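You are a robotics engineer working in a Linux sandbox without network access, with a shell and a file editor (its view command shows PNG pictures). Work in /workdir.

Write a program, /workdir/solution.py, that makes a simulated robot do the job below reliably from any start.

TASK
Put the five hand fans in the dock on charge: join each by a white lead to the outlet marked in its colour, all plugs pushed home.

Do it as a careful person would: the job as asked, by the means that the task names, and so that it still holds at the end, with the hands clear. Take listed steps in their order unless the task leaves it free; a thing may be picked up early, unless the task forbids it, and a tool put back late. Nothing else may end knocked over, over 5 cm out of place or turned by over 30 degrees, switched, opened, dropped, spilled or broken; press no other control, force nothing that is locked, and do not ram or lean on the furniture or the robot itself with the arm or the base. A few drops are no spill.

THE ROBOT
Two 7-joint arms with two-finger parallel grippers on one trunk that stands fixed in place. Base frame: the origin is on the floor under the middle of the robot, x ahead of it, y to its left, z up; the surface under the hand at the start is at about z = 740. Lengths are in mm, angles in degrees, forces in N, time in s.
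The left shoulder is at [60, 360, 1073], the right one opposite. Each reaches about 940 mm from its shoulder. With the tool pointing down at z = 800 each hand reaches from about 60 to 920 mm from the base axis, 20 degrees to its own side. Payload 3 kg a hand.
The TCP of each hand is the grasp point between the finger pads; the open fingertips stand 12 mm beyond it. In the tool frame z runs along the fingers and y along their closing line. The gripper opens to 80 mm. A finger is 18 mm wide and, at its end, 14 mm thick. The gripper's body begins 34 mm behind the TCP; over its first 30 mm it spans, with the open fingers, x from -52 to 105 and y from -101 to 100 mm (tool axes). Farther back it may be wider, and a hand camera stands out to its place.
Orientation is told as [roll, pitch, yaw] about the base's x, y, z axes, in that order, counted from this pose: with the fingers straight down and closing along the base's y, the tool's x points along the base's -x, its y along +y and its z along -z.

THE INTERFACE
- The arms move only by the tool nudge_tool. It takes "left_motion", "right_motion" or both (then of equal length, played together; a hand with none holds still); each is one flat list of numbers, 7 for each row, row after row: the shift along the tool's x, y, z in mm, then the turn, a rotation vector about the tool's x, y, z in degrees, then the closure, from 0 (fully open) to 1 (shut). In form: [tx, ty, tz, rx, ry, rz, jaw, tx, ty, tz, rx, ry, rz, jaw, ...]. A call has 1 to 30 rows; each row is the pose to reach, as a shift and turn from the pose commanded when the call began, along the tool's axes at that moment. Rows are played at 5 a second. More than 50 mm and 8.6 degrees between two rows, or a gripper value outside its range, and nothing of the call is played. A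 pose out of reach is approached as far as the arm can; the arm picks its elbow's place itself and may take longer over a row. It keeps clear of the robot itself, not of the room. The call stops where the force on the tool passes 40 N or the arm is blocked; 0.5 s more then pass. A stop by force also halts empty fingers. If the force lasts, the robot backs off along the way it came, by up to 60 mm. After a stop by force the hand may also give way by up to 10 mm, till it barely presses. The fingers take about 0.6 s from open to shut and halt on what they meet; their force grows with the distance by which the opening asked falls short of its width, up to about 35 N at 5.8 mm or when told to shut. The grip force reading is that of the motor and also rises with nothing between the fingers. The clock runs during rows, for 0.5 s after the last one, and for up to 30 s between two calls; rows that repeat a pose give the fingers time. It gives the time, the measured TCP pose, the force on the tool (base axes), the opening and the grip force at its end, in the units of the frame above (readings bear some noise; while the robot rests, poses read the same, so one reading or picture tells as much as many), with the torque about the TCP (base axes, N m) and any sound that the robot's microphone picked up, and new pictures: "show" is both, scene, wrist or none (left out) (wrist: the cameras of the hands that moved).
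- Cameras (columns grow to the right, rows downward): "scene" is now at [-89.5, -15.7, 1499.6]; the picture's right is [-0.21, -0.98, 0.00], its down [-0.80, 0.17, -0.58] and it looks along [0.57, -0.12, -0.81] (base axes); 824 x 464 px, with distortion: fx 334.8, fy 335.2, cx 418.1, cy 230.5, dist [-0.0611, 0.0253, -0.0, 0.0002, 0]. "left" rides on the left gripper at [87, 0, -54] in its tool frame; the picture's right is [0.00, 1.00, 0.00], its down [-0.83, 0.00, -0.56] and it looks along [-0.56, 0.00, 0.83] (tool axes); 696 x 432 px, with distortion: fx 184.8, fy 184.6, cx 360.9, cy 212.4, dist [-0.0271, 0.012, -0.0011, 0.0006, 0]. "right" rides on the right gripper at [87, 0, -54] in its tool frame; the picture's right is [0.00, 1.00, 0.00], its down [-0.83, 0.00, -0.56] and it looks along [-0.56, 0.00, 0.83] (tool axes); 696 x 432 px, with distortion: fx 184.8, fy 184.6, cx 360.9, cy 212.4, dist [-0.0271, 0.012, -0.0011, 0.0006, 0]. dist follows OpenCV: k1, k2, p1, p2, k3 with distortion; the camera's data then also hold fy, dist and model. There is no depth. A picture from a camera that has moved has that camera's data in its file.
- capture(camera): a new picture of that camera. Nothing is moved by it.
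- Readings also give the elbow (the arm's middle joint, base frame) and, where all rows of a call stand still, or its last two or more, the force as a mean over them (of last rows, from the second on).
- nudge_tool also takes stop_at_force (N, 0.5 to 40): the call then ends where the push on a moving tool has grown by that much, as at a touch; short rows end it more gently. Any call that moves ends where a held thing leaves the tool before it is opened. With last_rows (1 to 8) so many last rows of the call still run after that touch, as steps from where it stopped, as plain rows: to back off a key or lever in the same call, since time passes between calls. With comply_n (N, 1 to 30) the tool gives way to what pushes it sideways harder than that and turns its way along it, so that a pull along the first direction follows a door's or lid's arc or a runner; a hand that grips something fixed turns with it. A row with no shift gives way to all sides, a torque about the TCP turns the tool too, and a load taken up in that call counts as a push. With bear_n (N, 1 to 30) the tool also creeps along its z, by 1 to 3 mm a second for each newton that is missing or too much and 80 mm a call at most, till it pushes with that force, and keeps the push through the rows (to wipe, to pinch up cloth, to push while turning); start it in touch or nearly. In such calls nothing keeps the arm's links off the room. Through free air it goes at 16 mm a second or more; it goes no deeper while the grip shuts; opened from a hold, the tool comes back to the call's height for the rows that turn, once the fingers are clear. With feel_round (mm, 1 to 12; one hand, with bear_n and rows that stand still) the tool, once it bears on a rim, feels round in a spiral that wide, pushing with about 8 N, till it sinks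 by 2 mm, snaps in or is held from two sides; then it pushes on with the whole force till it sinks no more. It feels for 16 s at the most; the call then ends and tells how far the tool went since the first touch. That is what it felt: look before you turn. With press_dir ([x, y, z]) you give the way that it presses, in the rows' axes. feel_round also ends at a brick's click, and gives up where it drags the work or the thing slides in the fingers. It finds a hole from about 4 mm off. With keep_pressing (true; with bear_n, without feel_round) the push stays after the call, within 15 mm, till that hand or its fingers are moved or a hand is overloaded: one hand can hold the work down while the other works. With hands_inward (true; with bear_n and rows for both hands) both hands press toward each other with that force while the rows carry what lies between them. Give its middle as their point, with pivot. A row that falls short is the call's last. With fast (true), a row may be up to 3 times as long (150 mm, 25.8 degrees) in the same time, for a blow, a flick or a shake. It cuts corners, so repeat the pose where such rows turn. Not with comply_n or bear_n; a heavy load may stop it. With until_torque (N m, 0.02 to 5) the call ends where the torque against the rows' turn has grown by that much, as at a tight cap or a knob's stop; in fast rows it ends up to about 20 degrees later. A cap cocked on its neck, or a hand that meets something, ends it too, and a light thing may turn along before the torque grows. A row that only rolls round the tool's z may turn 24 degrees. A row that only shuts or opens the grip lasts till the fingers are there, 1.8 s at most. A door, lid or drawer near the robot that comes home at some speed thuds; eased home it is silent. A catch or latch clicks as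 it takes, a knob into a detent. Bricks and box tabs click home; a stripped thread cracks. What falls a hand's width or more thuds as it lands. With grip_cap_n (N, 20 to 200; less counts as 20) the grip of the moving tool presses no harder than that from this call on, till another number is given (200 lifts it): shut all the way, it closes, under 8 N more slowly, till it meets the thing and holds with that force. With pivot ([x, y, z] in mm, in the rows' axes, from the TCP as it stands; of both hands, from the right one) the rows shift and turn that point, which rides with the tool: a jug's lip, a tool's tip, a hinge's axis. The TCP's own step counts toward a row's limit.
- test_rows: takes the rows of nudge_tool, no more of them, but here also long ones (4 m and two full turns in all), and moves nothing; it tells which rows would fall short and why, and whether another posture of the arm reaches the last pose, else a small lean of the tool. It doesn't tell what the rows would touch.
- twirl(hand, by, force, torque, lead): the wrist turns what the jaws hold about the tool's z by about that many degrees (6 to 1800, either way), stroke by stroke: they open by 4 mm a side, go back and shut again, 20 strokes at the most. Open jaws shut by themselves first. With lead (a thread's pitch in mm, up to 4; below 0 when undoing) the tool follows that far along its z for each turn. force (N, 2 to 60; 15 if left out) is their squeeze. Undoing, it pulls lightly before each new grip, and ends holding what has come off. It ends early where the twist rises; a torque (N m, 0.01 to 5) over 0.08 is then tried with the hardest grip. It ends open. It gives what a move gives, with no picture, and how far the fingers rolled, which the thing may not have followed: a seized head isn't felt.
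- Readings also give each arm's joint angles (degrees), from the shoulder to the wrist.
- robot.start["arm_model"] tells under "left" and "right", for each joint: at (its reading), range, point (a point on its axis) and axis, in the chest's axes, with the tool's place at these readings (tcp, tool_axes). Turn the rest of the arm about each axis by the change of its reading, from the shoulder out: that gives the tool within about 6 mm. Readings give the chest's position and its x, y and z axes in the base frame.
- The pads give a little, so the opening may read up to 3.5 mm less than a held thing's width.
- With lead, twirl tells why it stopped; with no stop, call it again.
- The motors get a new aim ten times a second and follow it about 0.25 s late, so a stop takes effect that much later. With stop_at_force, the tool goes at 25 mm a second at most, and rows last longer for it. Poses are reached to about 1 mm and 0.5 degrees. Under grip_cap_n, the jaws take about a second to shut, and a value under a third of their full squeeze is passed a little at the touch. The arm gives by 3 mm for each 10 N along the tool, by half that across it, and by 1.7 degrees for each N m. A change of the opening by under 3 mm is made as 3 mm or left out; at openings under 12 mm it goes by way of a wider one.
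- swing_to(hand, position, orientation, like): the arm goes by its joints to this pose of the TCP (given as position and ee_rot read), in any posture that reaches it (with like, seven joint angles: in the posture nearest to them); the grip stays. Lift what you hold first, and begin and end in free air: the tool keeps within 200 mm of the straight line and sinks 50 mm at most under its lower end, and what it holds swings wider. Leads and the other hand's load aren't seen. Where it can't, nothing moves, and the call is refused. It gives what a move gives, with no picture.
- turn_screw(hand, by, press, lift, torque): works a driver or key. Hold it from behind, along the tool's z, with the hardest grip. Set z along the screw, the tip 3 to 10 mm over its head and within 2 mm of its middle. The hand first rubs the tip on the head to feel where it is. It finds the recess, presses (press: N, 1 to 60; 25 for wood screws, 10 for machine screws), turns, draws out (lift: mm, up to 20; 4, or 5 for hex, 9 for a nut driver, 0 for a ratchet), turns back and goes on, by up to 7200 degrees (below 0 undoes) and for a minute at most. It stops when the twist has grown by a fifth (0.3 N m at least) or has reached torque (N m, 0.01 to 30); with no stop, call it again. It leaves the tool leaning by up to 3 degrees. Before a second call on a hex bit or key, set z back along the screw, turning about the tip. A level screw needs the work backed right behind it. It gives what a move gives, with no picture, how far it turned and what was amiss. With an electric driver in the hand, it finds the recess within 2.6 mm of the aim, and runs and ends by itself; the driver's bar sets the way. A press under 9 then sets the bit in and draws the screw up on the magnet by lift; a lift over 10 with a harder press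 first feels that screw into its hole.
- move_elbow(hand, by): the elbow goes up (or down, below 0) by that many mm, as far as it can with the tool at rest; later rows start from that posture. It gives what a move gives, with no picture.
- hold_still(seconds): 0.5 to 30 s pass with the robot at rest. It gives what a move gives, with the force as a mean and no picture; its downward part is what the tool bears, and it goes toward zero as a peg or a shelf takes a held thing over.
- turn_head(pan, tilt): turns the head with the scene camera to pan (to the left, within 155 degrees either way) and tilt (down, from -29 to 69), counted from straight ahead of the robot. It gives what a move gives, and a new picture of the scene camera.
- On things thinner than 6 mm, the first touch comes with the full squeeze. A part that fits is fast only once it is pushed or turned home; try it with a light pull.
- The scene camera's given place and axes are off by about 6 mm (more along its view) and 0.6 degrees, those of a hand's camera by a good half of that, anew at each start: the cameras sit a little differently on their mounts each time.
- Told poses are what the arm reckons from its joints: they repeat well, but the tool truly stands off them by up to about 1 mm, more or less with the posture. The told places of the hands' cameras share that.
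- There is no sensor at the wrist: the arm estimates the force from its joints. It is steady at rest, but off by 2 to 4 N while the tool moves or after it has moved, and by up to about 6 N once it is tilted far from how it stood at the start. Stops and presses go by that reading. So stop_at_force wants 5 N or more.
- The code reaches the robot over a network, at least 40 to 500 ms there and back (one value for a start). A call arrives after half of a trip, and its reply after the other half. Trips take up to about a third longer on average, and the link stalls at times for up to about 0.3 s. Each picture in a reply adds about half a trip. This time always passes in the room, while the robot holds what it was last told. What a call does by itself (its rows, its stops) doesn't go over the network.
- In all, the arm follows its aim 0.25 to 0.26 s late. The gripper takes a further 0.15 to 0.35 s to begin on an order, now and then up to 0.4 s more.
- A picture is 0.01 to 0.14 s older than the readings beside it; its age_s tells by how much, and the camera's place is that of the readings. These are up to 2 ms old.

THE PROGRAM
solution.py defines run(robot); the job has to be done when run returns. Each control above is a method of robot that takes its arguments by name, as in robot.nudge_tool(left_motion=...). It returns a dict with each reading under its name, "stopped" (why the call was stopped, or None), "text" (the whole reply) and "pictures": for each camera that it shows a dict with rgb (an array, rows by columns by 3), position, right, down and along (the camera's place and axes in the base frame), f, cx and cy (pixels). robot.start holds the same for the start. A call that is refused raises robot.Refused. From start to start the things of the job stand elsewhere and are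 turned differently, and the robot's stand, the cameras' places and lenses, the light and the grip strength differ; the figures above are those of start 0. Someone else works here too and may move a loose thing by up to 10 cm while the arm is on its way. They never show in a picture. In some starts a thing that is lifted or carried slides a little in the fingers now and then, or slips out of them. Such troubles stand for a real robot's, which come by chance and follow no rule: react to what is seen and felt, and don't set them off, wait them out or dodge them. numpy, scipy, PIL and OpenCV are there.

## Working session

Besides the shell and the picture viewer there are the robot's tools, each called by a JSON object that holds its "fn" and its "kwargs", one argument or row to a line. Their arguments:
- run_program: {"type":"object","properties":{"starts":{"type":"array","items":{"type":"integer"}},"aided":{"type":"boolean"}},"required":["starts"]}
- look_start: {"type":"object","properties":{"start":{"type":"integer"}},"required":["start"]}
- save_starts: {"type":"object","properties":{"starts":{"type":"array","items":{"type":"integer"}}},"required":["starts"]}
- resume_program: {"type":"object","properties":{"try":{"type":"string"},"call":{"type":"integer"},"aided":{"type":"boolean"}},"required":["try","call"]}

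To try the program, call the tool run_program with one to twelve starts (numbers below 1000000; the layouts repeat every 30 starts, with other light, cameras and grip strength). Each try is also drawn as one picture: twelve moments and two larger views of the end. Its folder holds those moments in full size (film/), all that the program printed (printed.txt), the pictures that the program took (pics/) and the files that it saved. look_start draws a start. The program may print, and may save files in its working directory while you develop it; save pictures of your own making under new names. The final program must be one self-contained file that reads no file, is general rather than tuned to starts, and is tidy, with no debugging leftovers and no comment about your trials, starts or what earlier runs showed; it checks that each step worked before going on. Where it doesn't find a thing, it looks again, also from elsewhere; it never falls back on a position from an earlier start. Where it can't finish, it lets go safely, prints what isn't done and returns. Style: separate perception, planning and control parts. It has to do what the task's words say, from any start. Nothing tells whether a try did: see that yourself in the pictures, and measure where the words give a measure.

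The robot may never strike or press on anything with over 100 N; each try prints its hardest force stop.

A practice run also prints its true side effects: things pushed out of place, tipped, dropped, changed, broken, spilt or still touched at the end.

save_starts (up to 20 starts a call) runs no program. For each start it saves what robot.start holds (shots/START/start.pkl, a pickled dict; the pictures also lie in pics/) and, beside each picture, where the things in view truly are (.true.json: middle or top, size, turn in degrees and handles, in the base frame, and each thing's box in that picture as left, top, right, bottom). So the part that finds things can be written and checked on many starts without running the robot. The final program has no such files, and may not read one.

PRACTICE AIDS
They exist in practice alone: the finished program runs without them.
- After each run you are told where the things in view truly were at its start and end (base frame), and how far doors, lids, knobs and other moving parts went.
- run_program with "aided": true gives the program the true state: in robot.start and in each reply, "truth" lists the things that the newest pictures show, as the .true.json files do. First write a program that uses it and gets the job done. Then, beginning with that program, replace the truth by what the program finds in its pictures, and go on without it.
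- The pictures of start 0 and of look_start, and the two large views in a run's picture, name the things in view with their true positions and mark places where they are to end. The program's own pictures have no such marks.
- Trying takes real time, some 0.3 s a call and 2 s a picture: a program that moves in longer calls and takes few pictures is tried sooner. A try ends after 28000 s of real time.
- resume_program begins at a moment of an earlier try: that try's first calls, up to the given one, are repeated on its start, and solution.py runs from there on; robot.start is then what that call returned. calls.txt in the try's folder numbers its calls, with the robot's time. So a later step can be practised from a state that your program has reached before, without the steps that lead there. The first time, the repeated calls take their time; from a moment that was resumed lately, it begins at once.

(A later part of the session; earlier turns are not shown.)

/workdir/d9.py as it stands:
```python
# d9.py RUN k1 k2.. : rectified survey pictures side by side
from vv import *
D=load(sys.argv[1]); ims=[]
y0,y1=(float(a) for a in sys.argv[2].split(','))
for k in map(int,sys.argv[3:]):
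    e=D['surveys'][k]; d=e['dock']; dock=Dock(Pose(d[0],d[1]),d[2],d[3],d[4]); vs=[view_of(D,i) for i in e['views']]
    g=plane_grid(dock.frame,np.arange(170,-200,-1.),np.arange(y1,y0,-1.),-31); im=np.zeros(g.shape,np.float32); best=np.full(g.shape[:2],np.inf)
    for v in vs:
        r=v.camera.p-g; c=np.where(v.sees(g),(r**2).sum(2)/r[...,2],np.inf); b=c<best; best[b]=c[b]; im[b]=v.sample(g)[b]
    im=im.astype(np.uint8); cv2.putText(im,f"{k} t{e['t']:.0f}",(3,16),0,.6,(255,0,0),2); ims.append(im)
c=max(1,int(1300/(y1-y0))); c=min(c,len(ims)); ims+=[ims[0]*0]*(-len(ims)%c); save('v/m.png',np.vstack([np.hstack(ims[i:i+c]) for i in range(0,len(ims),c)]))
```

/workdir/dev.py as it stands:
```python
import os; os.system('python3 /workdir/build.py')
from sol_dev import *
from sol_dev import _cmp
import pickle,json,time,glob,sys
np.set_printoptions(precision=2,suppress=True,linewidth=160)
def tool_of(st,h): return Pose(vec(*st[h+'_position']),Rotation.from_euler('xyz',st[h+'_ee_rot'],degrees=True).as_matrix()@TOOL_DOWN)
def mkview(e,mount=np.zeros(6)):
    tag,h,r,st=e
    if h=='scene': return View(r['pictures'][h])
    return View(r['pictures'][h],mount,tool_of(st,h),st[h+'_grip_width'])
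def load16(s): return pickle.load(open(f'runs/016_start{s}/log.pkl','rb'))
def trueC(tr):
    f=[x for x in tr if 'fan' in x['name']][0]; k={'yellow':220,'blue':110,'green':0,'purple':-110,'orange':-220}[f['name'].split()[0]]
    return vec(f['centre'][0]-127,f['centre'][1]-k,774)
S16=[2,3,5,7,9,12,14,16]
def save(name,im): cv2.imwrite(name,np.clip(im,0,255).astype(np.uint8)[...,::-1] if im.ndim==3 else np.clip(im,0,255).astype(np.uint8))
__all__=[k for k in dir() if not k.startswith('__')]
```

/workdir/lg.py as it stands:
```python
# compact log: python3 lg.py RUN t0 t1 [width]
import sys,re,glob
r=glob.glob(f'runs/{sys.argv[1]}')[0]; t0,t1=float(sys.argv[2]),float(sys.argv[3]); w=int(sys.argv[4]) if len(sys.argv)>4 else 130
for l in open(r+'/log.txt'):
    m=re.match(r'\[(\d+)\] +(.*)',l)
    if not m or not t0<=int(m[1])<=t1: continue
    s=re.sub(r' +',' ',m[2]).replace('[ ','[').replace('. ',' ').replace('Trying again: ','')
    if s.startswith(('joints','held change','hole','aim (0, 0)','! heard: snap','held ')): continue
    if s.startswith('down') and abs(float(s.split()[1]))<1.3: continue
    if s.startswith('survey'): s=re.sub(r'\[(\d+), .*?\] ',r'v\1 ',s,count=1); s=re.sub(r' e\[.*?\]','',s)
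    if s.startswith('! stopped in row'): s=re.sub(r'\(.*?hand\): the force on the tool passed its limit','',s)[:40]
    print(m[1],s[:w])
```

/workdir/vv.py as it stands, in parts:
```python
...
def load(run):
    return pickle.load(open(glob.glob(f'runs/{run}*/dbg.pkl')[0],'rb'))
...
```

```bash
cd /workdir; python3 lg.py 037_start13 0 2600 130 | grep -v -e ' push' -e ' after' -e ' close' -e ' grip' -e tether -e ' scene' -e ' leads' -e caged| head -150
```

```text
32 dock left [3.3 -3.7 -2.6 0.2 -0 0.4] [519.3 -110.2 774.5] 0.01 [np.int64(1), np.int64(0), np.int64(2), np.int64(4), np.int64(3)]
74 dock right [1.9 1.8 4.3 -0 -0.2 0.2] [520.7 -110.5 774.1] -0.02 [np.int64(1), np.int64(0), np.int64(2), np.int64(4), np.int64(3)]
90 survey 0 v5 10 plugs; 
90 FAN 2 -170.0
122 survey 1 v18 10 plugs; 
122 carry small 1.5 [449.4 -11 753.3] [-70.5 0 0 ] [376.7 -65.4 743.8] -90.0
179 survey 2 v25 10 plugs; 
179 carry small 0.0 [372.4 -55.7 753.3] [-53.3 0 0 ] [376.7 -95.4 743.8] -15.0
218 transfer 0 4 [-125 -0.2 -34 ]
282 survey 3 v34 9 plugs; l[438 -122 750.] h170 r3 p-23 s0.70 tilt66
282 carry large 0.0 [437.9 -122.3 756.7] [-9.8 0 0 ] [376.7 -125.4 744.6] -0.0
310 down 4.15 [-0.1 -0.6 2.4]
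332 survey 4 v40 9 plugs; l[382 -127 745.] h178 r4 p-9 s0.85 tilt83
332 carry large 0.0 [382 -126.5 753.3] [-1.6 0 0 ] [376.7 -155.4 744.6] -0.0
393 survey 5 v48 9 plugs; l[402 -152 746.] h180 r5 p-8 s0.80 tilt82
393 carry large 0.0 [401.9 -152 753.3] [-0 0 0.] [376.7 -185.4 744.6] -0.0
422 down 1.31 [1 -0.8 1.1]
454 survey 6 v56 9 plugs; 
454 carry large 0.0 [402.1 -184.1 753.3] [6.9 0 0 ] [376.7 -95.4 744.6] -0.0
494 transfer 0 2 [-125 0 -34.]
518 aim (1.4, 0) [2 -0.7 2.4]
528 FAN 1 -170.0
549 survey 7 v65 8 plugs; 
571 transfer 0 4 [-125 142.9 -34 ]
636 survey 8 v73 7 plugs; l[454 51 749.] h175 r90 p0 s0.61 tilt90
636 carry large 0.0 [454.4 50.9 756.2] [-5.2 0 0 ] [375.3 -80.2 745 ] 15.0
664 down 3.52 [1.8 -1.6 -0.2]
664 SETBACK the large plug stood on its edge.
686 survey 9 v79 7 plugs; 
686 carry large 0.0 [386.8 -75.4 753.7] [31.2 0 0 ] [375.3 -50.2 745 ] 15.0
724 transfer 0 2 [-125 117 -34.]
750 FAN 3 -170.0
774 survey 10 v88 6 plugs; 
796 transfer 0 4 [-125 -142.9 -34 ]
862 survey 11 v96 5 plugs; l[448 -282 749.] h-176 r90 p-0 s0.46 tilt87
862 carry large 1.2 [448.4 -281.6 757.6] [4.5 15 0 ] [376.7 -140.4 744.6] -15.0
893 down 2.63 [0.3 -0.4 2.3]
893 SETBACK the large plug stood on its edge.
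916 survey 12 v102 5 plugs; 
916 carry large 0.0 [385.7 -141.3 753.3] [-34.3 0 0 ] [376.7 -170.4 744.6] -15.0
952 transfer 0 2 [-125 -117 -34.]
960 ease [-101.6, -23.8, 130.7, 159.5, 11.8, -31.3, 25.5] [157.0, -200.0, 1340.0]
963 ease [-86.3, -39.1, 107.2, 158.5, -23.8, -32.8, 63.1] [124.1, -137.0, 1303.1]
965 ! right hand out of reach, approached as far as the arm can: row 1
965 ease [-86.3, -39.1, 107.2, 158.5, -23.6, -32.8, 63.0] [125.0, -136.9, 1302.9]
966 ! right hand out of reach, approached as far as the arm can: row 1
968 ! right hand out of reach, approached as far as the arm can: row 2 (row 2: joint 6 at its end (1 is at the shoulder); short by 8.0
968 stopped out of reach [-0.2 -0.1 2.8]
968 SETBACK the right arm didn't get through.
1005 survey 13 v110 5 plugs; l[384 -173 747.] h170 r2 p-12 s0.81 tilt79
1005 carry large 0.0 [383.8 -172.5 753.3] [-9.8 0 0 ] [376.7 -200.4 744.6] -0.0
1044 transfer 0 2 [-125 -127 -34.]
1052 ease [-94.4, -27.3, 121.3, 159.8, 1.7, -30.3, 35.7] [144.1, -183.2, 1334.0]
1055 ease [-85.6, -39.8, 106.0, 158.3, -26.1, -32.6, 65.0] [122.1, -135.1, 1301.1]
1056 ! right hand out of reach, approached as far as the arm can: row 1
1056 ease [-85.6, -39.8, 106.1, 158.3, -26.0, -32.6, 64.9] [122.1, -135.1, 1301.1]
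1058 ! right hand out of reach, approached as far as the arm can: row 1
1061 ! right hand out of reach, approached as far as the arm can: row 2 (row 2: joint 6 at its end (1 is at the shoulder); short by 5.0
1061 stopped out of reach [0.6 -0.7 1.7]
1061 SETBACK the right arm didn't get through.
1098 survey 14 v119 5 plugs; l[379 -201 748.] h-176 r8 p-19 s0.74 tilt72
1098 cord [[-114.0, -88.0, -16.0], [-88.0, -95.0, -13.0], [-68.0, -115.0, -21.0], [-46.0, -135.0, -25.0], [-22.0, -152.0, -23.0]] 0.76
1098 haul 15.0 1.19 [413.7 -196.9 766.2] -9.34 [394.3 -260.2 745 ] 45.0
1118 down -1.65 [1.8 -2.6 0.1]
1160 survey 15 v126 5 plugs; l[385 -229 748.] h-175 r11 p-19 s0.67 tilt72
1160 carry large 0.0 [385.4 -228.6 754.6] [5 0 0.] [375.3 -230.2 745 ] 45.0
1192 down 1.82 [0.9 -3.2 -1.2]
1206 transfer 0 2 [-125 -77 -34.]
1231 aim (1.4, 0) [1.6 0.2 1.3]
1277 aim (-1.4, 0) [-0.3 0.1 2.5]
1322 aim (0, 1.4) [-0.1 1 3.3]
1364 aim (0, -1.4) [0.2 -1.4 2.2]
1398 FAN 0 -170.0
1416 survey 16 v136 4 plugs; 
1438 cord [[12.0, 252.0, -30.0], [20.0, 281.0, -30.0], [25.0, 310.0, -32.0], [31.0, 340.0, -32.0], [38.0, 369.0, -32.0]] 0.94
1438 haul 60.0 20.04 [543.3 195.1 752.5] -76.96 [424.2 114.8 744.2] 75.0
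1498 survey 17 v147 4 plugs; l[486 122 745.] h-42 r0 p0 s0.58 tilt90
1518 transfer 0 4 [-125 220 -34.]
1583 survey 18 v155 3 plugs; l[457 130 749.] h-175 r90 p0 s0.63 tilt90
1583 carry large 0.0 [456.6 130.3 756.1] [5 0 0.] [375.2 24.8 745 ] 15.0
1609 down 3.22 [1.4 -3.2 -0.3]
1609 SETBACK the large plug stood on its edge.
1631 survey 19 v161 3 plugs; 
1631 carry large 0.0 [384.7 20.5 753.7] [26.4 0 0 ] [385.2 54.8 745 ] -0.0
1670 transfer 0 2 [-125 58.5 -34 ]
1697 FAN 4 -170.0
1719 survey 20 v170 2 plugs; 
1719 carry small 0.75 [510.6 -284.9 753.3] [-121.1 0 0 ] [406.7 -245.4 743.8] -75.0
1760 transfer 0 4 [-125 -220 -34.]
1786 ease [46.3, 32.1, -51.5, 141.4, -35.7, -32.7, 48.1] [253.0, -251.9, 1312.9]
1788 ! right hand out of reach, approached as far as the arm can: row 1
1788 ease [46.2, 32.1, -51.4, 141.4, -35.7, -32.6, 48.1] [253.0, -251.9, 1312.9]
1789 ! right hand out of reach, approached as far as the arm can: row 1
1789 ease [46.2, 32.1, -51.4, 141.4, -35.7, -32.6, 48.1] [253.0, -251.9, 1312.9]
1791 ! right hand out of reach, approached as far as the arm can: row 1
1800 ! right hand out of reach, approached as far as the arm can: row 6 (row 6: joint 6 at its end (1 is at the shoulder); short by 3.0
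1805 aim (1.4, 0) [1.9 0.4 1.2]
1808 ! right hand out of reach, approached as far as the arm can: row 9 (row 9: joint 6 at its end (1 is at the shoulder); short by 3.0
1812 aim (-1.4, 0) [-0.3 -0.2 -0.6]
1814 ! right hand out of reach, approached as far as the arm can: row 8 (row 8: joint 6 at its end (1 is at the shoulder); short by 3.0
1819 ! right hand out of reach, approached as far as the arm can: row 10 (row 10: joint 6 at its end (1 is at the shoulder); short by 3
1846 survey 21 v179 1 plugs; 
1866 transfer 0 2 [-125 -58.5 -34 ]
1875 ease [-79.3, -42.6, 104.4, 154.5, -30.8, -27.4, 75.6] [96.0, -119.9, 1291.8]
1877 ease [-77.8, -52.5, 98.9, 151.2, -47.4, -32.7, 95.4] [85.1, -89.9, 1255.0]
1879 ! right hand out of reach, approached as far as the arm can: row 1
1879 ease [-77.8, -52.5, 98.9, 151.3, -47.4, -32.6, 95.4] [85.1, -89.9, 1255.0]
1881 ! right hand out of reach, approached as far as the arm can: row 1
1885 ! right hand out of reach, approached as far as the arm can: row 1 (row 1: joint 6 at its end (1 is at the shoulder); short by 8.0
1885 stopped out of reach [0.2 -0.3 0.9]
1885 SETBACK the right arm didn't get through.
1918 survey 22 v186 1 plugs; l[447 -371 749.] h169 r90 p-0 s0.66 tilt90
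1918 carry large 0.0 [446.7 -371.4 755.7] [-11.2 0 0 ] [376.7 -245.4 744.6] -15.0
1944 down 3.55 [0 -0.2 1.5]
1944 SETBACK the large plug stood on its edge.
1971 survey 23 v192 1 plugs; l[384 -251 749.] h135 r90 p-0 s0.75 tilt90
1971 carry large 0.0 [384.3 -251 755.7] [-44.8 0 0 ] [376.6 -410.4 744.6] -0.0
1999 down 3.65 [0.1 -0.6 2 ]
1999 SETBACK the large plug stood on its edge.
2025 survey 24 v199 1 plugs; l[379 -400 746.] h178 r4 p-8 s0.81 tilt82
2025 cord [[-114.0, -290.0, -24.0], [-85.0, -286.0, -27.0], [-62.0, -268.0, -30.0], [-42.0, -247.0, -25.0], [-25.0, -224.0, -15.0]] 0.9
2025 haul 10.0 0.54 [411.7 -400.6 753.3] -1.8 [405.6 -350.4 744.6] -0.0
2084 survey 25 v206 1 plugs; l[399 -368 749.] h152 r90 p0 s0.70 tilt90
2084 carry large 0.0 [398.9 -368.4 755.7] [-28 0 0.] [386.7 -215.4 744.6] -90.0
2114 down 3.65 [0.7 -1.9 1.3]
2114 SETBACK the large plug stood on its edge.
2143 survey 26 v213 1 plugs; l[394 -219 746.] h99 r24 p0 s0.73 tilt90
2143 carry large 0.0 [393.6 -218.7 753.7] [-80.5 0 0 ] [375.3 -245.2 745 ] 45.0
2174 down 1.92 [0.5 -2.5 2.9]
2188 transfer 0 2 [-125 -48.5 -34 ]
2234 final 228
```

```bash
cd /workdir; python3 lg.py 037_start15 0 1500 130 | grep -v -e ' push' -e ' after' -e ' close' -e ' grip' -e tether -e ' scene' -e caged -e ' ease' -e 'row 1$' | head -110
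```

```text
29 dock left [-3.3 -2.3 0.5 -0.2 -0.2 -0.1] [518.9 88.4 774.5] -0.13 [np.int64(1), np.int64(0), np.int64(2), np.int64(4), np.int64(3)
65 dock right [-3 0.8 1.4 -0.3 -0 0.5] [520.7 89.2 773.7] 0.06 [np.int64(1), np.int64(0), np.int64(2), np.int64(4), np.int64(3)]
79 survey 0 v5 10 plugs; 
79 FAN 2 -170.0
110 survey 1 v18 10 plugs; 
110 leads *[-72,-42 -105,-60 d81] [4,208 -32,200 d51c] [-71,-168 -109,-161 d16c] [8,-197 -30,-199 d12c] [-96,154 -128,173 d18c]
110 carry small 0.0 [448.3 46.8 752.9] [-61.6 0 0 ] [376.7 74 743.5] -15.0
147 down 4.38 [1.1 0.4 2.6]
149 down 4.78 [1.3 2.2 2.2]
149 SETBACK the hand met something above the table.
169 survey 2 v26 10 plugs; 
169 leads *[-136,-17 -111,-53 d83] [-71,-168 -108,-161 d13c] [8,-198 -29,-199 d10c] [4,208 -32,201 d53c] [-96,154 -128,173 d19c]
192 transfer 0 4 [-125 39.9 -34 ]
245 survey 3 v34 8 plugs; 
245 leads [8,-198 -29,-199 d10c] [-71,-168 -109,-161 d14c] [-96,154 -128,174 d15c] [4,208 -32,201 d50c] *[- - d60]
245 SETBACK the large plug isn't in sight.
275 survey 4 v39 8 plugs; 
275 leads [-71,-168 -109,-161 d14c] [8,-198 -29,-199 d10c] [4,208 -32,201 d52c] [-96,153 -128,173 d19c] *[- - d60]
299 cord [[-12.0, -189.0, 40.0], [-15.0, -175.0, 65.0], [-9.0, -165.0, 93.0], [-6.0, -146.0, 116.0], [-4.0, -118.0, 124.0], [-4.0, -88
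299 SETBACK the large plug isn't in sight.
321 survey 5 v49 9 plugs; l[480 105 745.] h126 r0 p-0 s0.44 FALSE
321 leads [-71,-168 -109,-161 d12c] [8,-198 -29,-199 d7c] [-96,154 -128,174 d16c] [4,208 -32,201 d51c] *[- -40,15 d96]
347 cord [[-25.0, -7.0, -31.0], [-5.0, -28.0, -33.0], [20.0, -45.0, -33.0], [42.0, -52.0, -17.0], [69.0, -49.0, -10.0]] 0.51
347 SETBACK the large plug can't be got at.
370 survey 6 v60 9 plugs; s[476 112 747.] h148 r90 p-0 s0.39 FALSE
370 leads [-71,-167 -109,-160 d20c] [-96,155 -128,175 d12c] [7,-197 -30,-198 d14c] [3,209 -33,202 d57c] *[- - d60]
394 cord [[1.0, 143.0, 78.0], [2.0, 121.0, 97.0], [3.0, 96.0, 113.0], [-5.0, 68.0, 122.0], [-5.0, 38.0, 122.0], [-5.0, 9.0, 122.0], [5
394 SETBACK the large plug isn't in sight.
417 survey 7 v71 8 plugs; 
417 leads [4,208 -32,201 d54c] [-71,-168 -108,-161 d19c] [8,-198 -29,-199 d14c] [-96,153 -128,173 d19c] *[- - d60]
442 cord [[90.0, 45.0, 61.0], [69.0, 33.0, 78.0], [48.0, 28.0, 98.0], [20.0, 22.0, 105.0], [5.0, -1.0, 115.0], [2.0, -30.0, 119.0], [1
442 SETBACK the large plug isn't in sight.
463 survey 8 v82 9 plugs; l[479 105 745.] h126 r0 p-0 s0.42 FALSE
463 leads [-71,-168 -109,-161 d13c] [7,-197 -30,-199 d8c] [-96,154 -128,174 d15c] [4,208 -32,201 d51c] *[- -41,15 d92]
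488 cord [[-25.0, -7.0, -31.0], [-4.0, -28.0, -33.0], [20.0, -45.0, -33.0], [43.0, -52.0, -17.0], [70.0, -48.0, -9.0]] 0.52
500 cord [[-25.0, -7.0, -31.0], [-4.0, -27.0, -33.0], [20.0, -45.0, -33.0], [43.0, -52.0, -18.0], [71.0, -48.0, -10.0]] 0.51
500 SETBACK the large plug can't be got at.
504 FAN 1 -170.0
522 survey 9 v98 8 plugs; 
522 leads [-71,-167 -109,-159 d19c] *[-96,155 -128,175 d12c] [3,209 -33,202 d60c] [7,-196 -30,-197 d16c] [- - d60]
522 carry small 0.0 [422.5 244.2 753.7] [56.6 0 0 ] [425.2 223.6 744.2] 75.0
557 transfer 0 4 [-125 102.9 -34 ]
612 survey 10 v107 7 plugs; s[535 249 749.] h159 r2 p-23 s0.71 tilt63 / l[453 170 753.] h166 r0 p-27 s0.68 tilt59 / l[489 216 752.] h5
612 leads [-71,-167 -109,-159 d17c] [7,-196 -30,-198 d13c] [15,160 - d60] *[- -66,81 d28] [- -29,127 d109]
612 carry large 0.0 [452.7 170.2 759.4] [-14.2 0 0 ] [375.1 178.7 745 ] -15.0
639 down 7.13 [0.9 1.9 0.5]
657 survey 11 v113 7 plugs; s[524 277 747.] h108 r2 p-16 s0.82 tilt74 / l[392 169 747.] h159 r3 p-11 s0.81 tilt79 / l[477 228 749.] h-
657 leads [-71,-167 -108,-159 d18c] [4,188 - d60] [7,-196 -30,-197 d14c] *[- -127,80 d18] [- -41,139 d30]
657 carry large 0.0 [392.1 169.5 753.7] [-21.1 0 0 ] [375 148.7 745 ] -0.0
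685 down 1.43 [1.1 1.4 1.6]
710 survey 12 v120 8 plugs; s[526 274 748.] h107 r2 p-17 s0.80 tilt73 / l[394 146 746.] h172 r6 p-10 s0.78 tilt80 / l[477 228 749.] h-
710 leads [-71,-167 -108,-159 d17c] [7,-196 -30,-197 d12c] [6,186 - d60] *[- -125,57 d18] [- -42,139 d24]
710 carry large 0.0 [394 145.8 753.7] [-8.1 0 0 ] [375 118.7 745 ] -0.0
742 stopped stopped in row 2 (left hand): the force on the tool changed by as much as was asked; the c [-2.1 2 7 ]
742 SETBACK the left arm didn't get through.
760 survey 13 v126 7 plugs; s[529 269 747.] h108 r3 p-15 s0.85 tilt73 / l[388 119 746.] h-179 r4 p-9 s0.82 tilt82 / l[477 228 749.] h-
760 leads [-72,-167 -109,-159 d18c] [7,-196 -30,-198 d11c] [10,180 - d60] *[- -131,30 d17] [- -42,139 d23]
760 carry large 0.0 [387.8 118.8 753.7] [1.4 0 0 ] [385.3 268.7 745 ] -0.0
801 transfer 0 2 [-125 97 -34.]
815 ! left hand out of reach, approached as far as the arm can: row 4 (row 4: joint 6 at its end (1 is at the shoulder); short by 8.0 
815 stopped out of reach [-0.5 -1 -0.5]
815 SETBACK the left arm didn't get through.
846 survey 14 v134 7 plugs; l[401 281 749.] h-150 r90 p-0 s0.70 tilt90
846 leads [-71,-167 -109,-160 d16c] [8,-196 -29,-198 d12c] [-41,202 - d60] *[- -118,192 d24] [- -50,144 d20]
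846 carry large 0.0 [401.3 281.3 756.1] [29.8 0 0 ] [375 148.7 745 ] -15.0
876 down 3.53 [0 1.2 0.5]
876 SETBACK the large plug stood on its edge.
898 survey 15 v141 6 plugs; l[381 143 746.] h178 r4 p-13 s0.84 tilt78
898 leads [8,-197 -29,-199 d12c] [-71,-168 -109,-161 d17c] [-59,194 - d60] *[- -139,54 d17] [- - d60]
898 cord [[-112.0, 54.0, -21.0], [-83.0, 56.0, -18.0], [-58.0, 68.0, -6.0], [-38.0, 83.0, 10.0], [-22.0, 97.0, 29.0]] 0.85
898 haul 10.0 0.57 [413 143.5 756.4] 3.52 [395.5 224 744.2] -45.0
919 down -2.18 [-0.4 -0.2 1.8]
955 survey 16 v148 7 plugs; l[392 228 747.] h162 r11 p-22 s0.71 tilt71 / s[466 289 746.] h146 r63 p-0 s0.71 tilt90 / l[463 230 745.] h
955 leads [-71,-168 -109,-161 d14c] [7,-197 -29,-199 d10c] [-54,200 - d60] *[- -128,138 d32] [- -57,140 d98]
955 carry large 0.0 [392.2 227.9 753.8] [-17.9 0 0 ] [376.5 209 744.2] -45.0
998 transfer 0 2 [-125 87 -34.]
1018 aim (1.4, 0) [1.1 -0.6 2 ]
1025 aim (-1.4, 0) [-1.6 0.2 1.6]
1032 aim (0, 1.4) [-0.2 1.2 2.1]
1038 aim (0, -1.4) [-0.6 -1.6 2.2]
1045 aim (2.8, 0) [2.9 0.1 2.3]
1051 aim (-2.8, 0) [-2.8 0.5 2.2]
1056 SETBACK the large plug didn't go into its hole.
1066 down 3.08 [1.2 -1.8 2 ]
1088 survey 17 v158 7 plugs; l[386 204 749.] h135 r90 p-0 s0.71 tilt90 / s[470 215 747.] h-2 r90 p0 s0.43 FALSE / s[453 242 747.] h170 
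1088 leads [8,-198 -29,-199 d9c] [-71,-168 -108,-161 d13c] *[- -134,115 d21] [- - d60]
1088 carry large 0.0 [386.4 204.3 755.4] [-45 0 0.] [386.7 89 744.2] 105.0
1124 down 3.9 [-0.9 -0.5 1.9]
1124 SETBACK the large plug stood on its edge.
1130 ! heard: thud
1147 survey 18 v165 7 plugs; l[466 213 749.] h-174 r90 p0 s0.68 tilt90
1147 leads [-85,154 - d60] [-71,-167 -109,-160 d20c] [7,-197 -30,-198 d15c] *[- -116,-6 d20] [- -53,124 d61]
1147 carry large 0.0 [402 81.7 753.7] [37.3 0 0 ] [405.1 193.6 745 ] 90.0
1177 ! stopped in row 4  at 40 N (the reading
1188 transfer 0 2 [-125 77 -34.]
1211 FAN 3 -170.0
1231 survey 19 v175 6 plugs; s[485 239 747.] h163 r90 p-0 s0.56 tilt81 / s[470 209 744.] h-174 r0 p-0 s0.50 FALSE
1231 leads [8,-197 -30,-198 d10c] *[-71,-168 -109,-161 d16c] [- - d60]
1253 transfer 0 4 [-125 -143.2 -34 ]
1307 survey 20 v183 5 plugs; l[446 -95 749.] h-172 r90 p0 s0.68 tilt90 / s[485 238 748.] h158 r83 p-9 s0.64 tilt81 / s[468 209 744.] h-
1307 leads [8,-197 -29,-198 d15c] [-35,148 - d60] *[- -74,-183 d49] [- - d60]
1307 carry large 0.0 [445.9 -94.6 755.4] [8.1 0 0 ] [376.7 59 744.2] 15.0
1334 down 2.3 [-0.6 -0.3 1.9]
1334 SETBACK the large plug stood on its edge.
1354 survey 21 v189 5 plugs; s[486 241 744.] h164 r0 p-0 s0.54 tilt81 / s[466 211 747.] h4 r90 p0 s0.47 FALSE
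1354 leads [8,-198 -29,-199 d10c] *[- -136,-32 d18] [- - d60]
1354 carry large 0.0 [384 56.1 752.9] [-30.4 0 0 ] [376.7 29 744.2] -15.0
1391 transfer 0 2 [-125 -117 -34.]
1414 FAN 0 -170.0
1416 withdraw failed [449.5 0.5 993 ] [144.0, 22.9, -99.9, 145.0, -38.4, 12.3, 84.6]
```

```bash
cd /workdir; python3 lg.py 037_start0 0 1500 130 | grep -v -e ' push' -e ' after' -e ' close' -e ' grip' -e tether -e ' scene' -e caged -e ' ease' -e 'row 1$' -e ' down' | head -70; python3 d9.py 037_start0 -520,130 0 1 
```

```text
28 dock left [1.1 2.9 -5.4 -0.2 0 0.2] [519.5 -59.1 773.9] -0.12 [np.int64(1), np.int64(0), np.int64(2), np.int64(4), np.int64(3)]
64 dock right [-3.3 1.2 -5.8 -0.2 -0.2 0.1] [520.1 -60.6 773.6] -0.16 [np.int64(1), np.int64(0), np.int64(2), np.int64(4), np.int64(3
77 survey 0 v5 11 plugs; s[447 -449 746.] h-51 r75 p2 s0.46 FALSE / s[332 -409 736.] h167 r44 p-15 s0.38 tilt63
77 FAN 2 -170.0
104 survey 1 v18 11 plugs; s[447 -449 746.] h-51 r75 p2 s0.45 FALSE / s[335 -409 739.] h166 r41 p-17 s0.39 FALSE
104 leads [-96,254 -120,266 d5c] *[-86,105 -119,124 d18c] [-7,246 -41,228 d22c] [12,-232 -3,-205 d27c] [- -129,-269 d60]
104 carry small 0.0 [433.9 45.5 752.8] [59.8 0 0 ] [386.6 119.7 743.3] -75.0
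150 survey 2 v24 11 plugs; s[447 -449 747.] h-51 r75 p3 s0.47 FALSE / s[333 -408 738.] h-13 r43 p16 s0.44 FALSE
150 leads [-96,254 -120,266 d8c] [12,-232 -3,-205 d29c] [-7,246 -41,228 d21c] *[-133,180 -119,125 d33c] [- -129,-269 d60]
150 carry small 0.0 [387.4 120.2 752.8] [-78.6 0 0 ] [416.6 134.7 743.3] -75.0
184 transfer 0 4 [-125 -0.1 -34 ]
236 survey 3 v33 10 plugs; s[446 -449 746.] h-51 r75 p2 s0.45 FALSE / s[433 -73 752.] h-6 r7 p9 s0.44 FALSE / s[331 -408 736.] h166 r4
236 leads [-96,254 -120,266 d7c] [-7,246 -41,228 d19c] [12,-232 -3,-205 d30c] *[- - d60] [- -129,-269 d60]
236 SETBACK the large plug isn't in sight.
263 survey 4 v38 9 plugs; l[436 -73 752.] h175 r88 p-14 s0.57 tilt68 / s[447 -451 747.] h128 r90 p-0 s0.40 FALSE
263 leads [-95,254 -120,265 d5c] [-6,246 -41,228 d22c] [12,-233 -3,-205 d31c] [-71,-390 -128,-269 d109c] *[- -84,-12 d87]
263 carry large 0.0 [435.9 -73.4 759 ] [-5.5 0 0 ] [376.3 14.8 744.1] -15.0
286 SETBACK the large plug stood on its edge.
307 survey 5 v44 9 plugs; l[379 12 749.] h162 r90 p-0 s0.66 tilt85 / s[449 -452 743.] h130 r70 p-2 s0.44 FALSE
307 leads [-95,254 -120,266 d8c] [12,-232 -3,-205 d29c] [-7,246 -41,228 d16c] [-70,-391 -128,-269 d77c] *[- -141,72 d25]
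307 carry large 0.0 [379.2 12.4 755.3] [-18.1 0 0 ] [375.9 -135.2 744.1] -0.0
336 SETBACK the large plug stood on its edge.
357 survey 6 v51 8 plugs; l[378 -127 746.] h-179 r4 p-12 s0.79 tilt80
357 leads [-96,255 -120,267 d6c] [-7,247 -42,228 d20c] [12,-232 -3,-205 d31c] [-70,-393 -129,-268 d74c] *[- -141,-68 d16]
357 cord [[-114.0, -68.0, -22.0], [-85.0, -68.0, -14.0], [-57.0, -72.0, -5.0], [-28.0, -75.0, 3.0], [1.0, -77.0, 8.0]] 0.84
357 haul 10.0 0.51 [410.1 -127 756.9] -0.4 [394.2 -193.8 744.4] 45.0
412 survey 7 v58 9 plugs; l[385 -171 746.] h-167 r4 p-10 s0.74 tilt79 / s[447 -450 747.] h-52 r90 p-0 s0.39 FALSE
412 leads [-96,254 -120,266 d7c] [13,-232 -3,-205 d31c] [-7,247 -41,228 d21c] [-72,-390 -128,-269 d117] *[- -135,-110 d23]
412 carry large 0.0 [384.5 -170.5 752.8] [13 0 0.] [376 -105.2 744.1] 15.0
445 transfer 0 2 [-125 0 -34.]
468 FAN 1 -170.0
488 survey 8 v68 7 plugs; 
488 leads *[-96,255 -120,267 d3c] [-7,247 -41,228 d17c] [11,-232 -3,-205 d32c] [-71,-391 -129,-268 d106]
488 cord [[-89.0, 279.0, -30.0], [-80.0, 308.0, -30.0], [-71.0, 336.0, -30.0], [-59.0, 364.0, -30.0], [-49.0, 392.0, -30.0]] 0.85
488 haul 15.0 2.45 [434.5 229.7 751.9] 72.53 [424.9 136.1 743.7] 75.0
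538 survey 9 v74 7 plugs; 
538 leads *[-98,193 -142,248 d38c] [-7,247 -41,227 d88] [12,-232 -3,-205 d31c] [-71,-391 -129,-268 d104]
554 transfer 0 4 [-125 143 -34.]
589 aim (1.4, 0) [0.9 -0.6 2.2]
596 aim (-1.4, 0) [-0.9 -0.1 2.6]
629 aim (0, 1.4) [-0.5 2.2 3.4]
658 aim (0, -1.4) [0.5 -1.4 3.4]
687 aim (2.8, 0) [2.1 0 2.3]
717 aim (-2.8, 0) [-3.3 -0.1 2.2]
744 SETBACK the small plug didn't go into its hole.
773 survey 10 v82 7 plugs; l[445 106 745.] h153 r0 p0 s0.60 tilt90 / l[515 -264 745.] h76 r0 p0 s0.58 tilt90
773 leads [-7,247 -41,228 d22c] [11,-232 -3,-205 d33c] *[-91,186 -74,164 d117] [-71,-391 -129,-268 d106]
792 SETBACK the fingers didn't shut cleanly on the small plug.
813 survey 11 v88 7 plugs; s[428 130 747.] h-107 r90 p0 s0.54 tilt105
813 leads [-7,246 -41,228 d19c] [12,-232 -3,-205 d29c] *[-91,189 -74,164 d102] [-71,-391 -129,-268 d105]
813 carry small 0.75 [429.9 135 754.4] [73.2 0 0 ] [395.8 76.2 743.7] 75.0
836 SETBACK the small plug stood on its edge.
837 ! stopped in row 2  at 40 N (the reading
858 survey 12 v95 7 plugs; s[420 83 749.] h-67 r5 p12 s0.56 tilt111
858 leads [12,-232 -3,-205 d30c] [-7,247 -41,228 d28c] *[-100,143 -78,163 d116] [- -128,-269 d60]
858 cord [[-110.0, 166.0, -29.0], [-95.0, 188.0, -32.0], [-72.0, 205.0, -24.0], [-53.0, 228.0, -22.0], [-47.0, 256.0, -23.0]] 0.73
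858 haul 55.0 5.76 [441.6 138.2 751.6] 37.84 [405.4 29.7 743.3] 105.0
876 ! stopped in row 1  at 40 N (the reading
876 SETBACK the fingers missed the cord.
896 survey 13 v101 9 plugs; s[420 82 750.] h-67 r1 p14 s0.57 tilt111 / l[442 103 745.] h164 r0 p0 s0.52 tilt90 / s[446 -449 747.] h-53
896 leads [13,-233 -3,-205 d27c] [-7,246 -41,227 d26c] *[-100,142 -78,163 d108] [- -129,-269 d60]
896 cord [[-110.0, 165.0, -29.0], [-95.0, 187.0, -31.0], [-72.0, 205.0, -27.0], [-53.0, 229.0, -23.0], [-49.0, 256.0, -24.0]] 0.71
896 haul 70.0 7.43 [452.6 148.3 751.6] 46.58 [405.4 29.7 743.3] 105.0
963 survey 14 v108 9 plugs; s[403 41 748.] h-22 r10 p-22 s0.71 tilt63 / l[441 70 745.] h4 r0 p-0 s0.59 tilt89 / s[446 -449 747.] h-53 
963 leads [13,-232 -3,-205 d27c] [-7,246 -41,228 d20c] *[-117,101 - d60] [- -79,130 d60] [- -129,-269 d60]
963 carry small 0.0 [402.9 41.1 755.8] [158.4 0 0 ] [376.2 -15.2 743.3] 105.0
1014 survey 15 v115 9 plugs; s[371 -7 749.] h-43 r0 p-22 s0.84 tilt63 / l[440 65 745.] h8 r0 p-0 s0.53 tilt90 / s[446 -450 747.] h-52 r
1014 leads *[-148,53 -128,-269 d116] [12,-233 -3,-205 d26c] [-7,246 -41,227 d19c]
1014 carry small 0.0 [371.4 -7 756.5] [137.2 0 0 ] [376.1 -45.2 743.3] 105.0
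1064 survey 16 v122 9 plugs; s[370 -40 749.] h-47 r2 p-22 s0.82 tilt61 / l[443 62 745.] h22 r0 p-0 s0.58 tilt90 / s[446 -450 747.] h-53
```

```bash
cd /workdir; python3 d9.py 037_start15 -250,390 1 3 10 17; cp v/m.png v/a.png; python3 d9.py 037_start0 -300,350 0 3 9 10; cp v/m.png v/b.png
```

```text
(no output)
```

View /workdir/v/a.png

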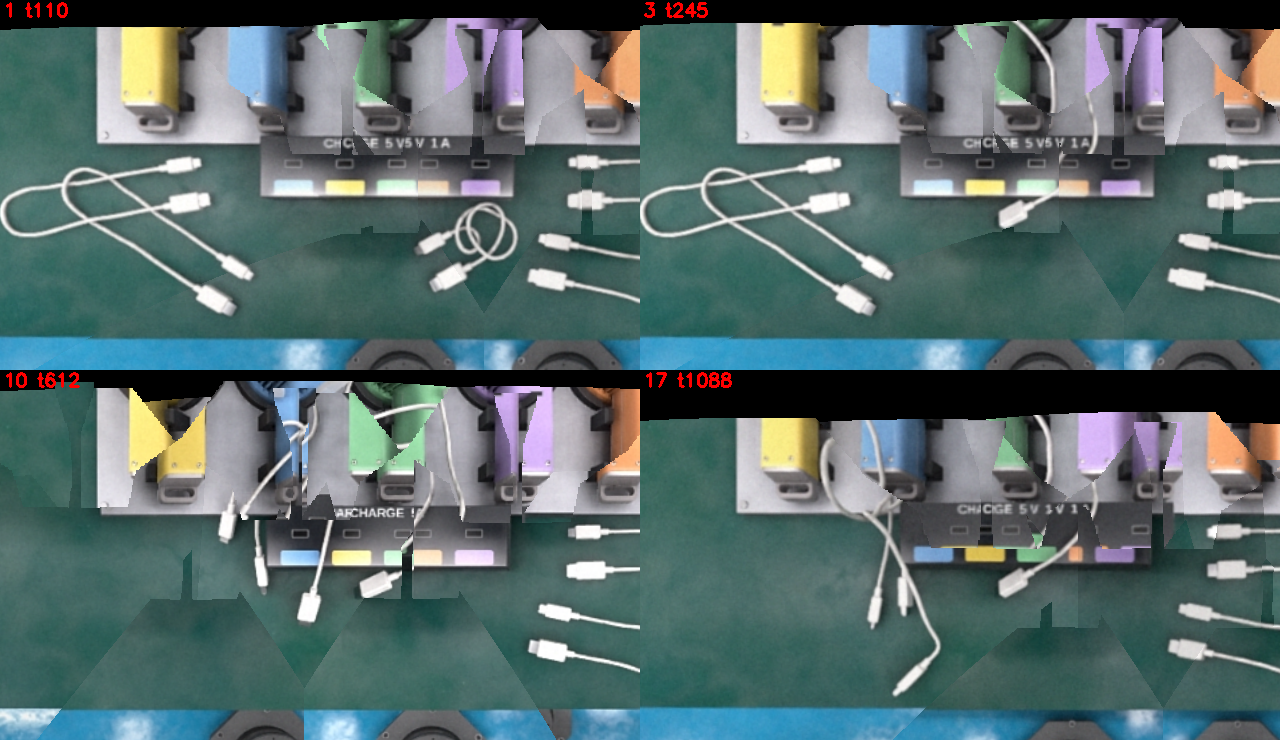

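View /workdir/v/b.png

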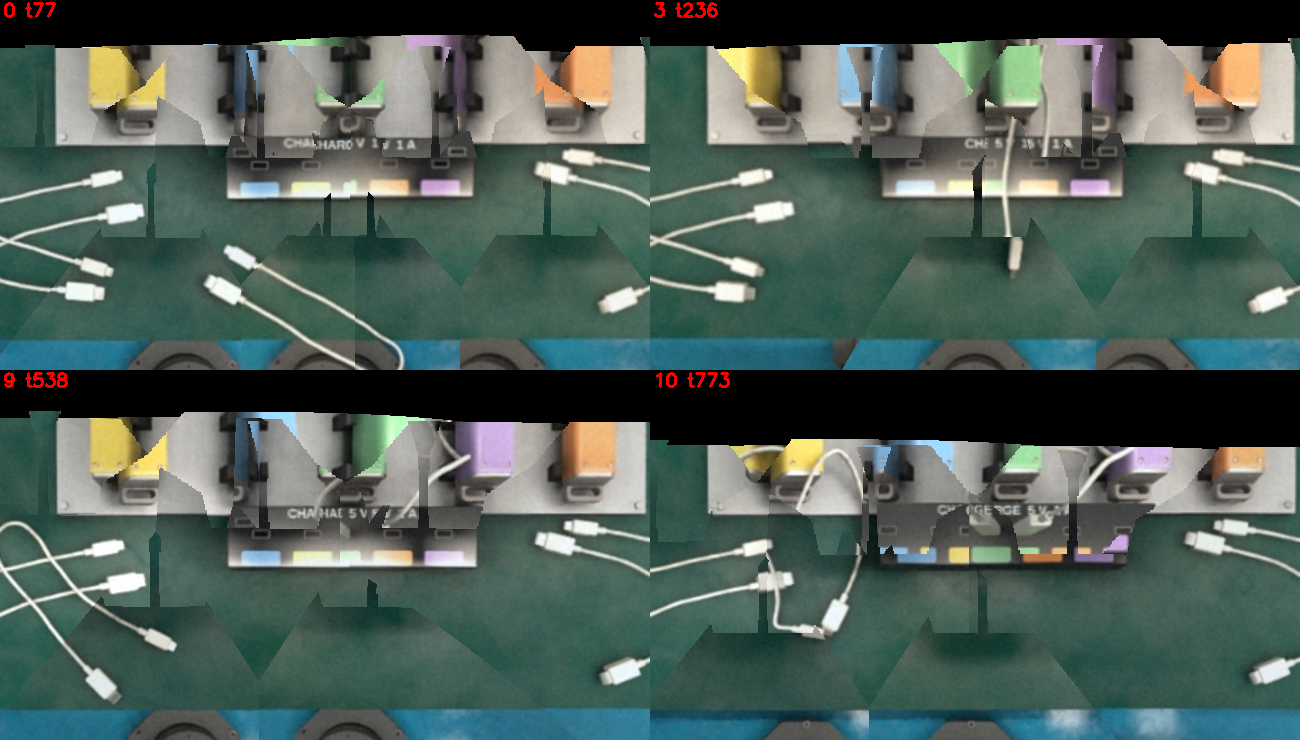

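```bash
cd /workdir; cat > sc.py <<'EOF'
# sc.py RUN cols scale crop ids: logged scene pictures
from vv import *
D=load(sys.argv[1]); cols=int(sys.argv[2]); sc=float(sys.argv[3]); x0,y0,x1,y1=map(int,sys.argv[4].split(',')); ims=[]
for i in map(int,sys.argv[5:]):
    t,j=D['scenes'][i]; im=cv2.resize(cv2.imdecode(j,1)[y0:y1,x0:x1],None,fx=sc,fy=sc,interpolation=cv2.INTER_CUBIC); cv2.putText(im,f"{i} t{t:.0f}",(3,16),0,.6,(255,0,0),2); ims.append(im)
ims+=[ims[0]*0]*(-len(ims)%cols); save('v/m.png',np.vstack([np.hstack(ims[i:i+cols]) for i in range(0,len(ims),cols)]))
EOF
python3 sc.py 037_start15 5 1.1 230,90,470,340 0 1 2 3 4 5 6 7 8 9; grep -a " scene" runs/037_start15/log.txt | head -10; grep -n "held" runs/037_start15/log.txt | head -6
```

```text
[200] scene 0 [-90. -32. 412.] [-54. -38. 103.] 17
[204] scene 1 [-165.   37.  412.] [-110.   12.  104.] 13
[206] scene 2 [-165.   38.  342.] [-125.   23.   33.] 16
[209] scene 3 [-43.  21. 281.] [-54.  19.  -8.] 27
[212] scene 4 [ 65.   6. 206.] [-46.  20. -16.] 46
[566] scene 5 [-65. 216. 413.] [-92. 211.  58.] 2
[570] scene 6 [-135.   64.  412.] [-136.  114.   53.] 9
[572] scene 7 [-135.   64.  342.] [-150.   89.  -11.] 7
[575] scene 8 [-26.  84. 281.] [-69. 127. -13.] 38
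[577] scene 9 [ 70. 102. 206.] [-29. 127. -22.] 74
29:[215] held 32 s[638.  89. 880.] h-70 r71 p-90 s0.68 e[-0.3  0.5 -0.3] tilt0
30:[215] held change [ 0.4 -0.4 -0. ] [-0.   0.1  0.2] 12.2
108:[580] held 105 s[636. 197. 882.] h-86 r86 p-89 s0.62 e[-1.6 -0.6 -0.6] tilt2
109:[580] held change [-1.3  0.2 -0. ] [-0.  -0.   0.9] 12.2
182:[813] held 133 l[519. 178. 878.] h112 r68 p-89 s0.39 e[-0.3 -0.1  0. ] tilt1
183:[813] held change [-0.6  0.5 -0. ] [-0.   0.1 -0.4] 16.4
```

View /workdir/v/m.png

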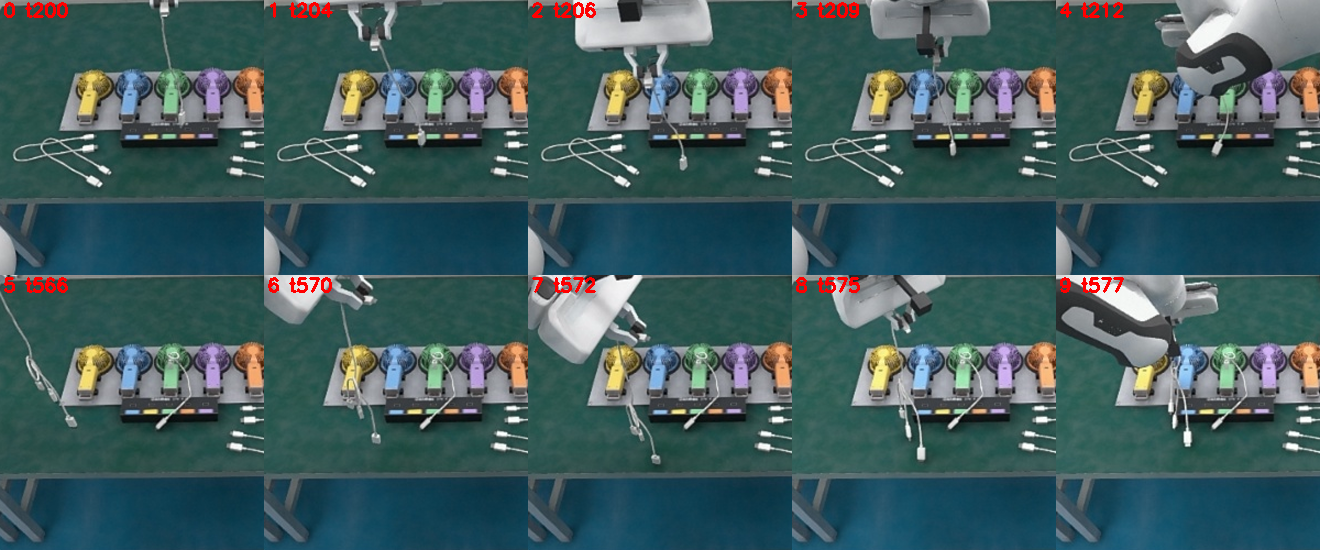

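```bash
cd /workdir; awk -F'[][]' '$2>=550 && $2<=745' runs/037_start0/log.txt | grep -v -e joints -e scene | cut -c1-120 | head -36; echo; awk -F'[][]' '$2>=1195 && $2<=1398' runs/037_start13/log.txt | grep -v -e joints -e scene| cut -c1-120 | sed -n '1,20p;44,60p'
```

```text
[552] down 0.06 [-2.5  1.8 -2. ]
[554] grip 12.1
[554] transfer 0 4 [-125.  143.  -34.]
[577] held 80 s[637.  51. 880.] h-91 r89 p-89 s0.53 e[-0.3  1.3  0.9] tilt6
[577] held change [ 0.2 -0.6 -0. ] [0.  0.1 0.6] 12.1
[577] hole 0.25
[582] aim (0, 0) [-0.  -0.2  2.2]
[586] push [ 0.4 -0.5 -0.7] [0.2 1.6 0.5] False 12.1
[589] aim (1.4, 0) [ 0.9 -0.6  2.2]
[593] push [ 2.3 -1.  -1.9] [-0.6  0.5  1.2] False 12.1
[596] aim (-1.4, 0) [-0.9 -0.1  2.6]
[600] push [ 1.7 -1.2 -3.9] [-1.8  2.   3.9] False 12.1
[606] push [ 3.7 -0.1 -7.6] [ 6.2  1.3 25.2] False 12.1
[609] push [ -0.    0.  -11.2] [-0.3  3.3  0.4] False 12.1
[613] push [  2.8  -0.5 -11.7] [-3.   6.7 21. ] False 12.1
[616] push [  2.2  -0.2 -11.7] [ 2.4  1.3 17.3] False 12.1
[618] push [  1.6  -0.7 -11.7] [ 1.4  5.6 18.2] False 12.1
[621] push [ -1.1  -0.5 -11.5] [ 5.2  2.5 16.8] False 12.1
[625] push [  3.1  -1.4 -12.5] [-0.3 -0.2 12.1] False 12.1
[629] aim (0, 1.4) [-0.5  2.2  3.4]
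[634] push [  0.5   0.9 -12.1] [-2.9  6.3 19.7] False 12.1
[636] push [  0.9   0.2 -12. ] [ 1.4  3.  13.5] False 12.1
[638] push [  0.6  -0.1 -12. ] [ 2.8  3.5 15.1] False 12.1
[642] push [  1.8  -0.7 -12. ] [ 0.   2.3 14.1] False 12.1
[644] push [  1.7  -0.4 -12. ] [ 4.   0.4 14.6] False 12.1
[647] push [  1.7  -1.2 -12.1] [ 0.7  5.4 15.1] False 12.1
[650] push [ -0.5  -0.5 -12. ] [ 4.9  1.6 14.9] False 12.1
[653] push [  3.6  -1.2 -12.8] [-2.7  1.4 15. ] False 12.1
[658] aim (0, -1.4) [ 0.5 -1.4  3.4]
[662] push [ -0.3  -1.8 -12.7] [-0.1  3.4 13.3] False 12.1
[664] push [ -0.2  -1.5 -12.8] [-1.3  0.8 13.2] False 12.1
[667] push [ -0.1  -1.  -12.8] [ 3.   0.4 12.7] False 12.1
[670] push [  1.7  -1.6 -12.8] [-2.6  2.7 13.7] False 12.1
[673] push [  1.6  -0.4 -12.6] [ 3.5 -1.2 12.6] False 12.1
[675] push [  1.8  -1.2 -13. ] [ 2.   4.3 13.5] False 12.1
[678] push [ -0.5  -0.5 -12.6] [ 6.2  0.6 13.3] False 12.1

[1201] caged 133 l[ 376. -229.  745.] h-146 r0 p-0 s0.79 e[-0.4  0.5  2. ] tilt82
[1204] down -0.4 [ 0.6 -3.4  0.3]
[1206] grip 16.3
[1206] transfer 0 2 [-125.  -77.  -34.]
[1216] held 134 l[ 520. -200.  877.] h-114 r66 p-90 s0.49 e[ 0.4 -0.   2.5] tilt10
[1216] held change [ 0.5  0.3 -0. ] [ 0.  -0.1  0.2] 16.3
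[1216] hole 0.5
[1223] aim (0, 0) [-0.3 -0.1  2.5]
[1227] push [-1.2 -0.2 -1.5] [ 0.5 -2.   3.1] False 16.3
[1231] aim (1.4, 0) [1.6 0.2 1.3]
[1235] push [ 0.2 -1.  -2.8] [ 0.1 -0.6  1. ] False 16.3
[1240] push [ 0.3 -0.9 -3.6] [ 1.7 -3.3 -0.6] False 16.3
[1246] push [ 0.  -0.5 -3.7] [ 1.  -2.2  0.4] False 16.3
[1251] push [ 0.2 -1.  -3.8] [ 0.1 -0.9  1.4] False 16.3
[1256] push [ 0.4 -0.6 -4.6] [ 2.1 -1.7  0. ] False 16.3
[1261] push [ 0.3 -1.2 -4.6] [ 2.7 -1.3 -0.5] False 16.3
[1267] push [-0.3 -0.8 -4.7] [ 3.  -2.5  0. ] False 16.3
[1272] push [ 0.3 -1.2 -4.8] [-2.3 -0.5  0. ] False 16.3
[1277] aim (-1.4, 0) [-0.3  0.1  2.5]
[1281] push [ 0.2 -1.1 -4.6] [ 2.8 -3.7  1.8] False 16.3
[1392] push [ 1.7 -0.5 -8.9] [ 2.4 -2.8  0.7] True 16.3
[1398] after 135
[1398] FAN 0 -170.0
```

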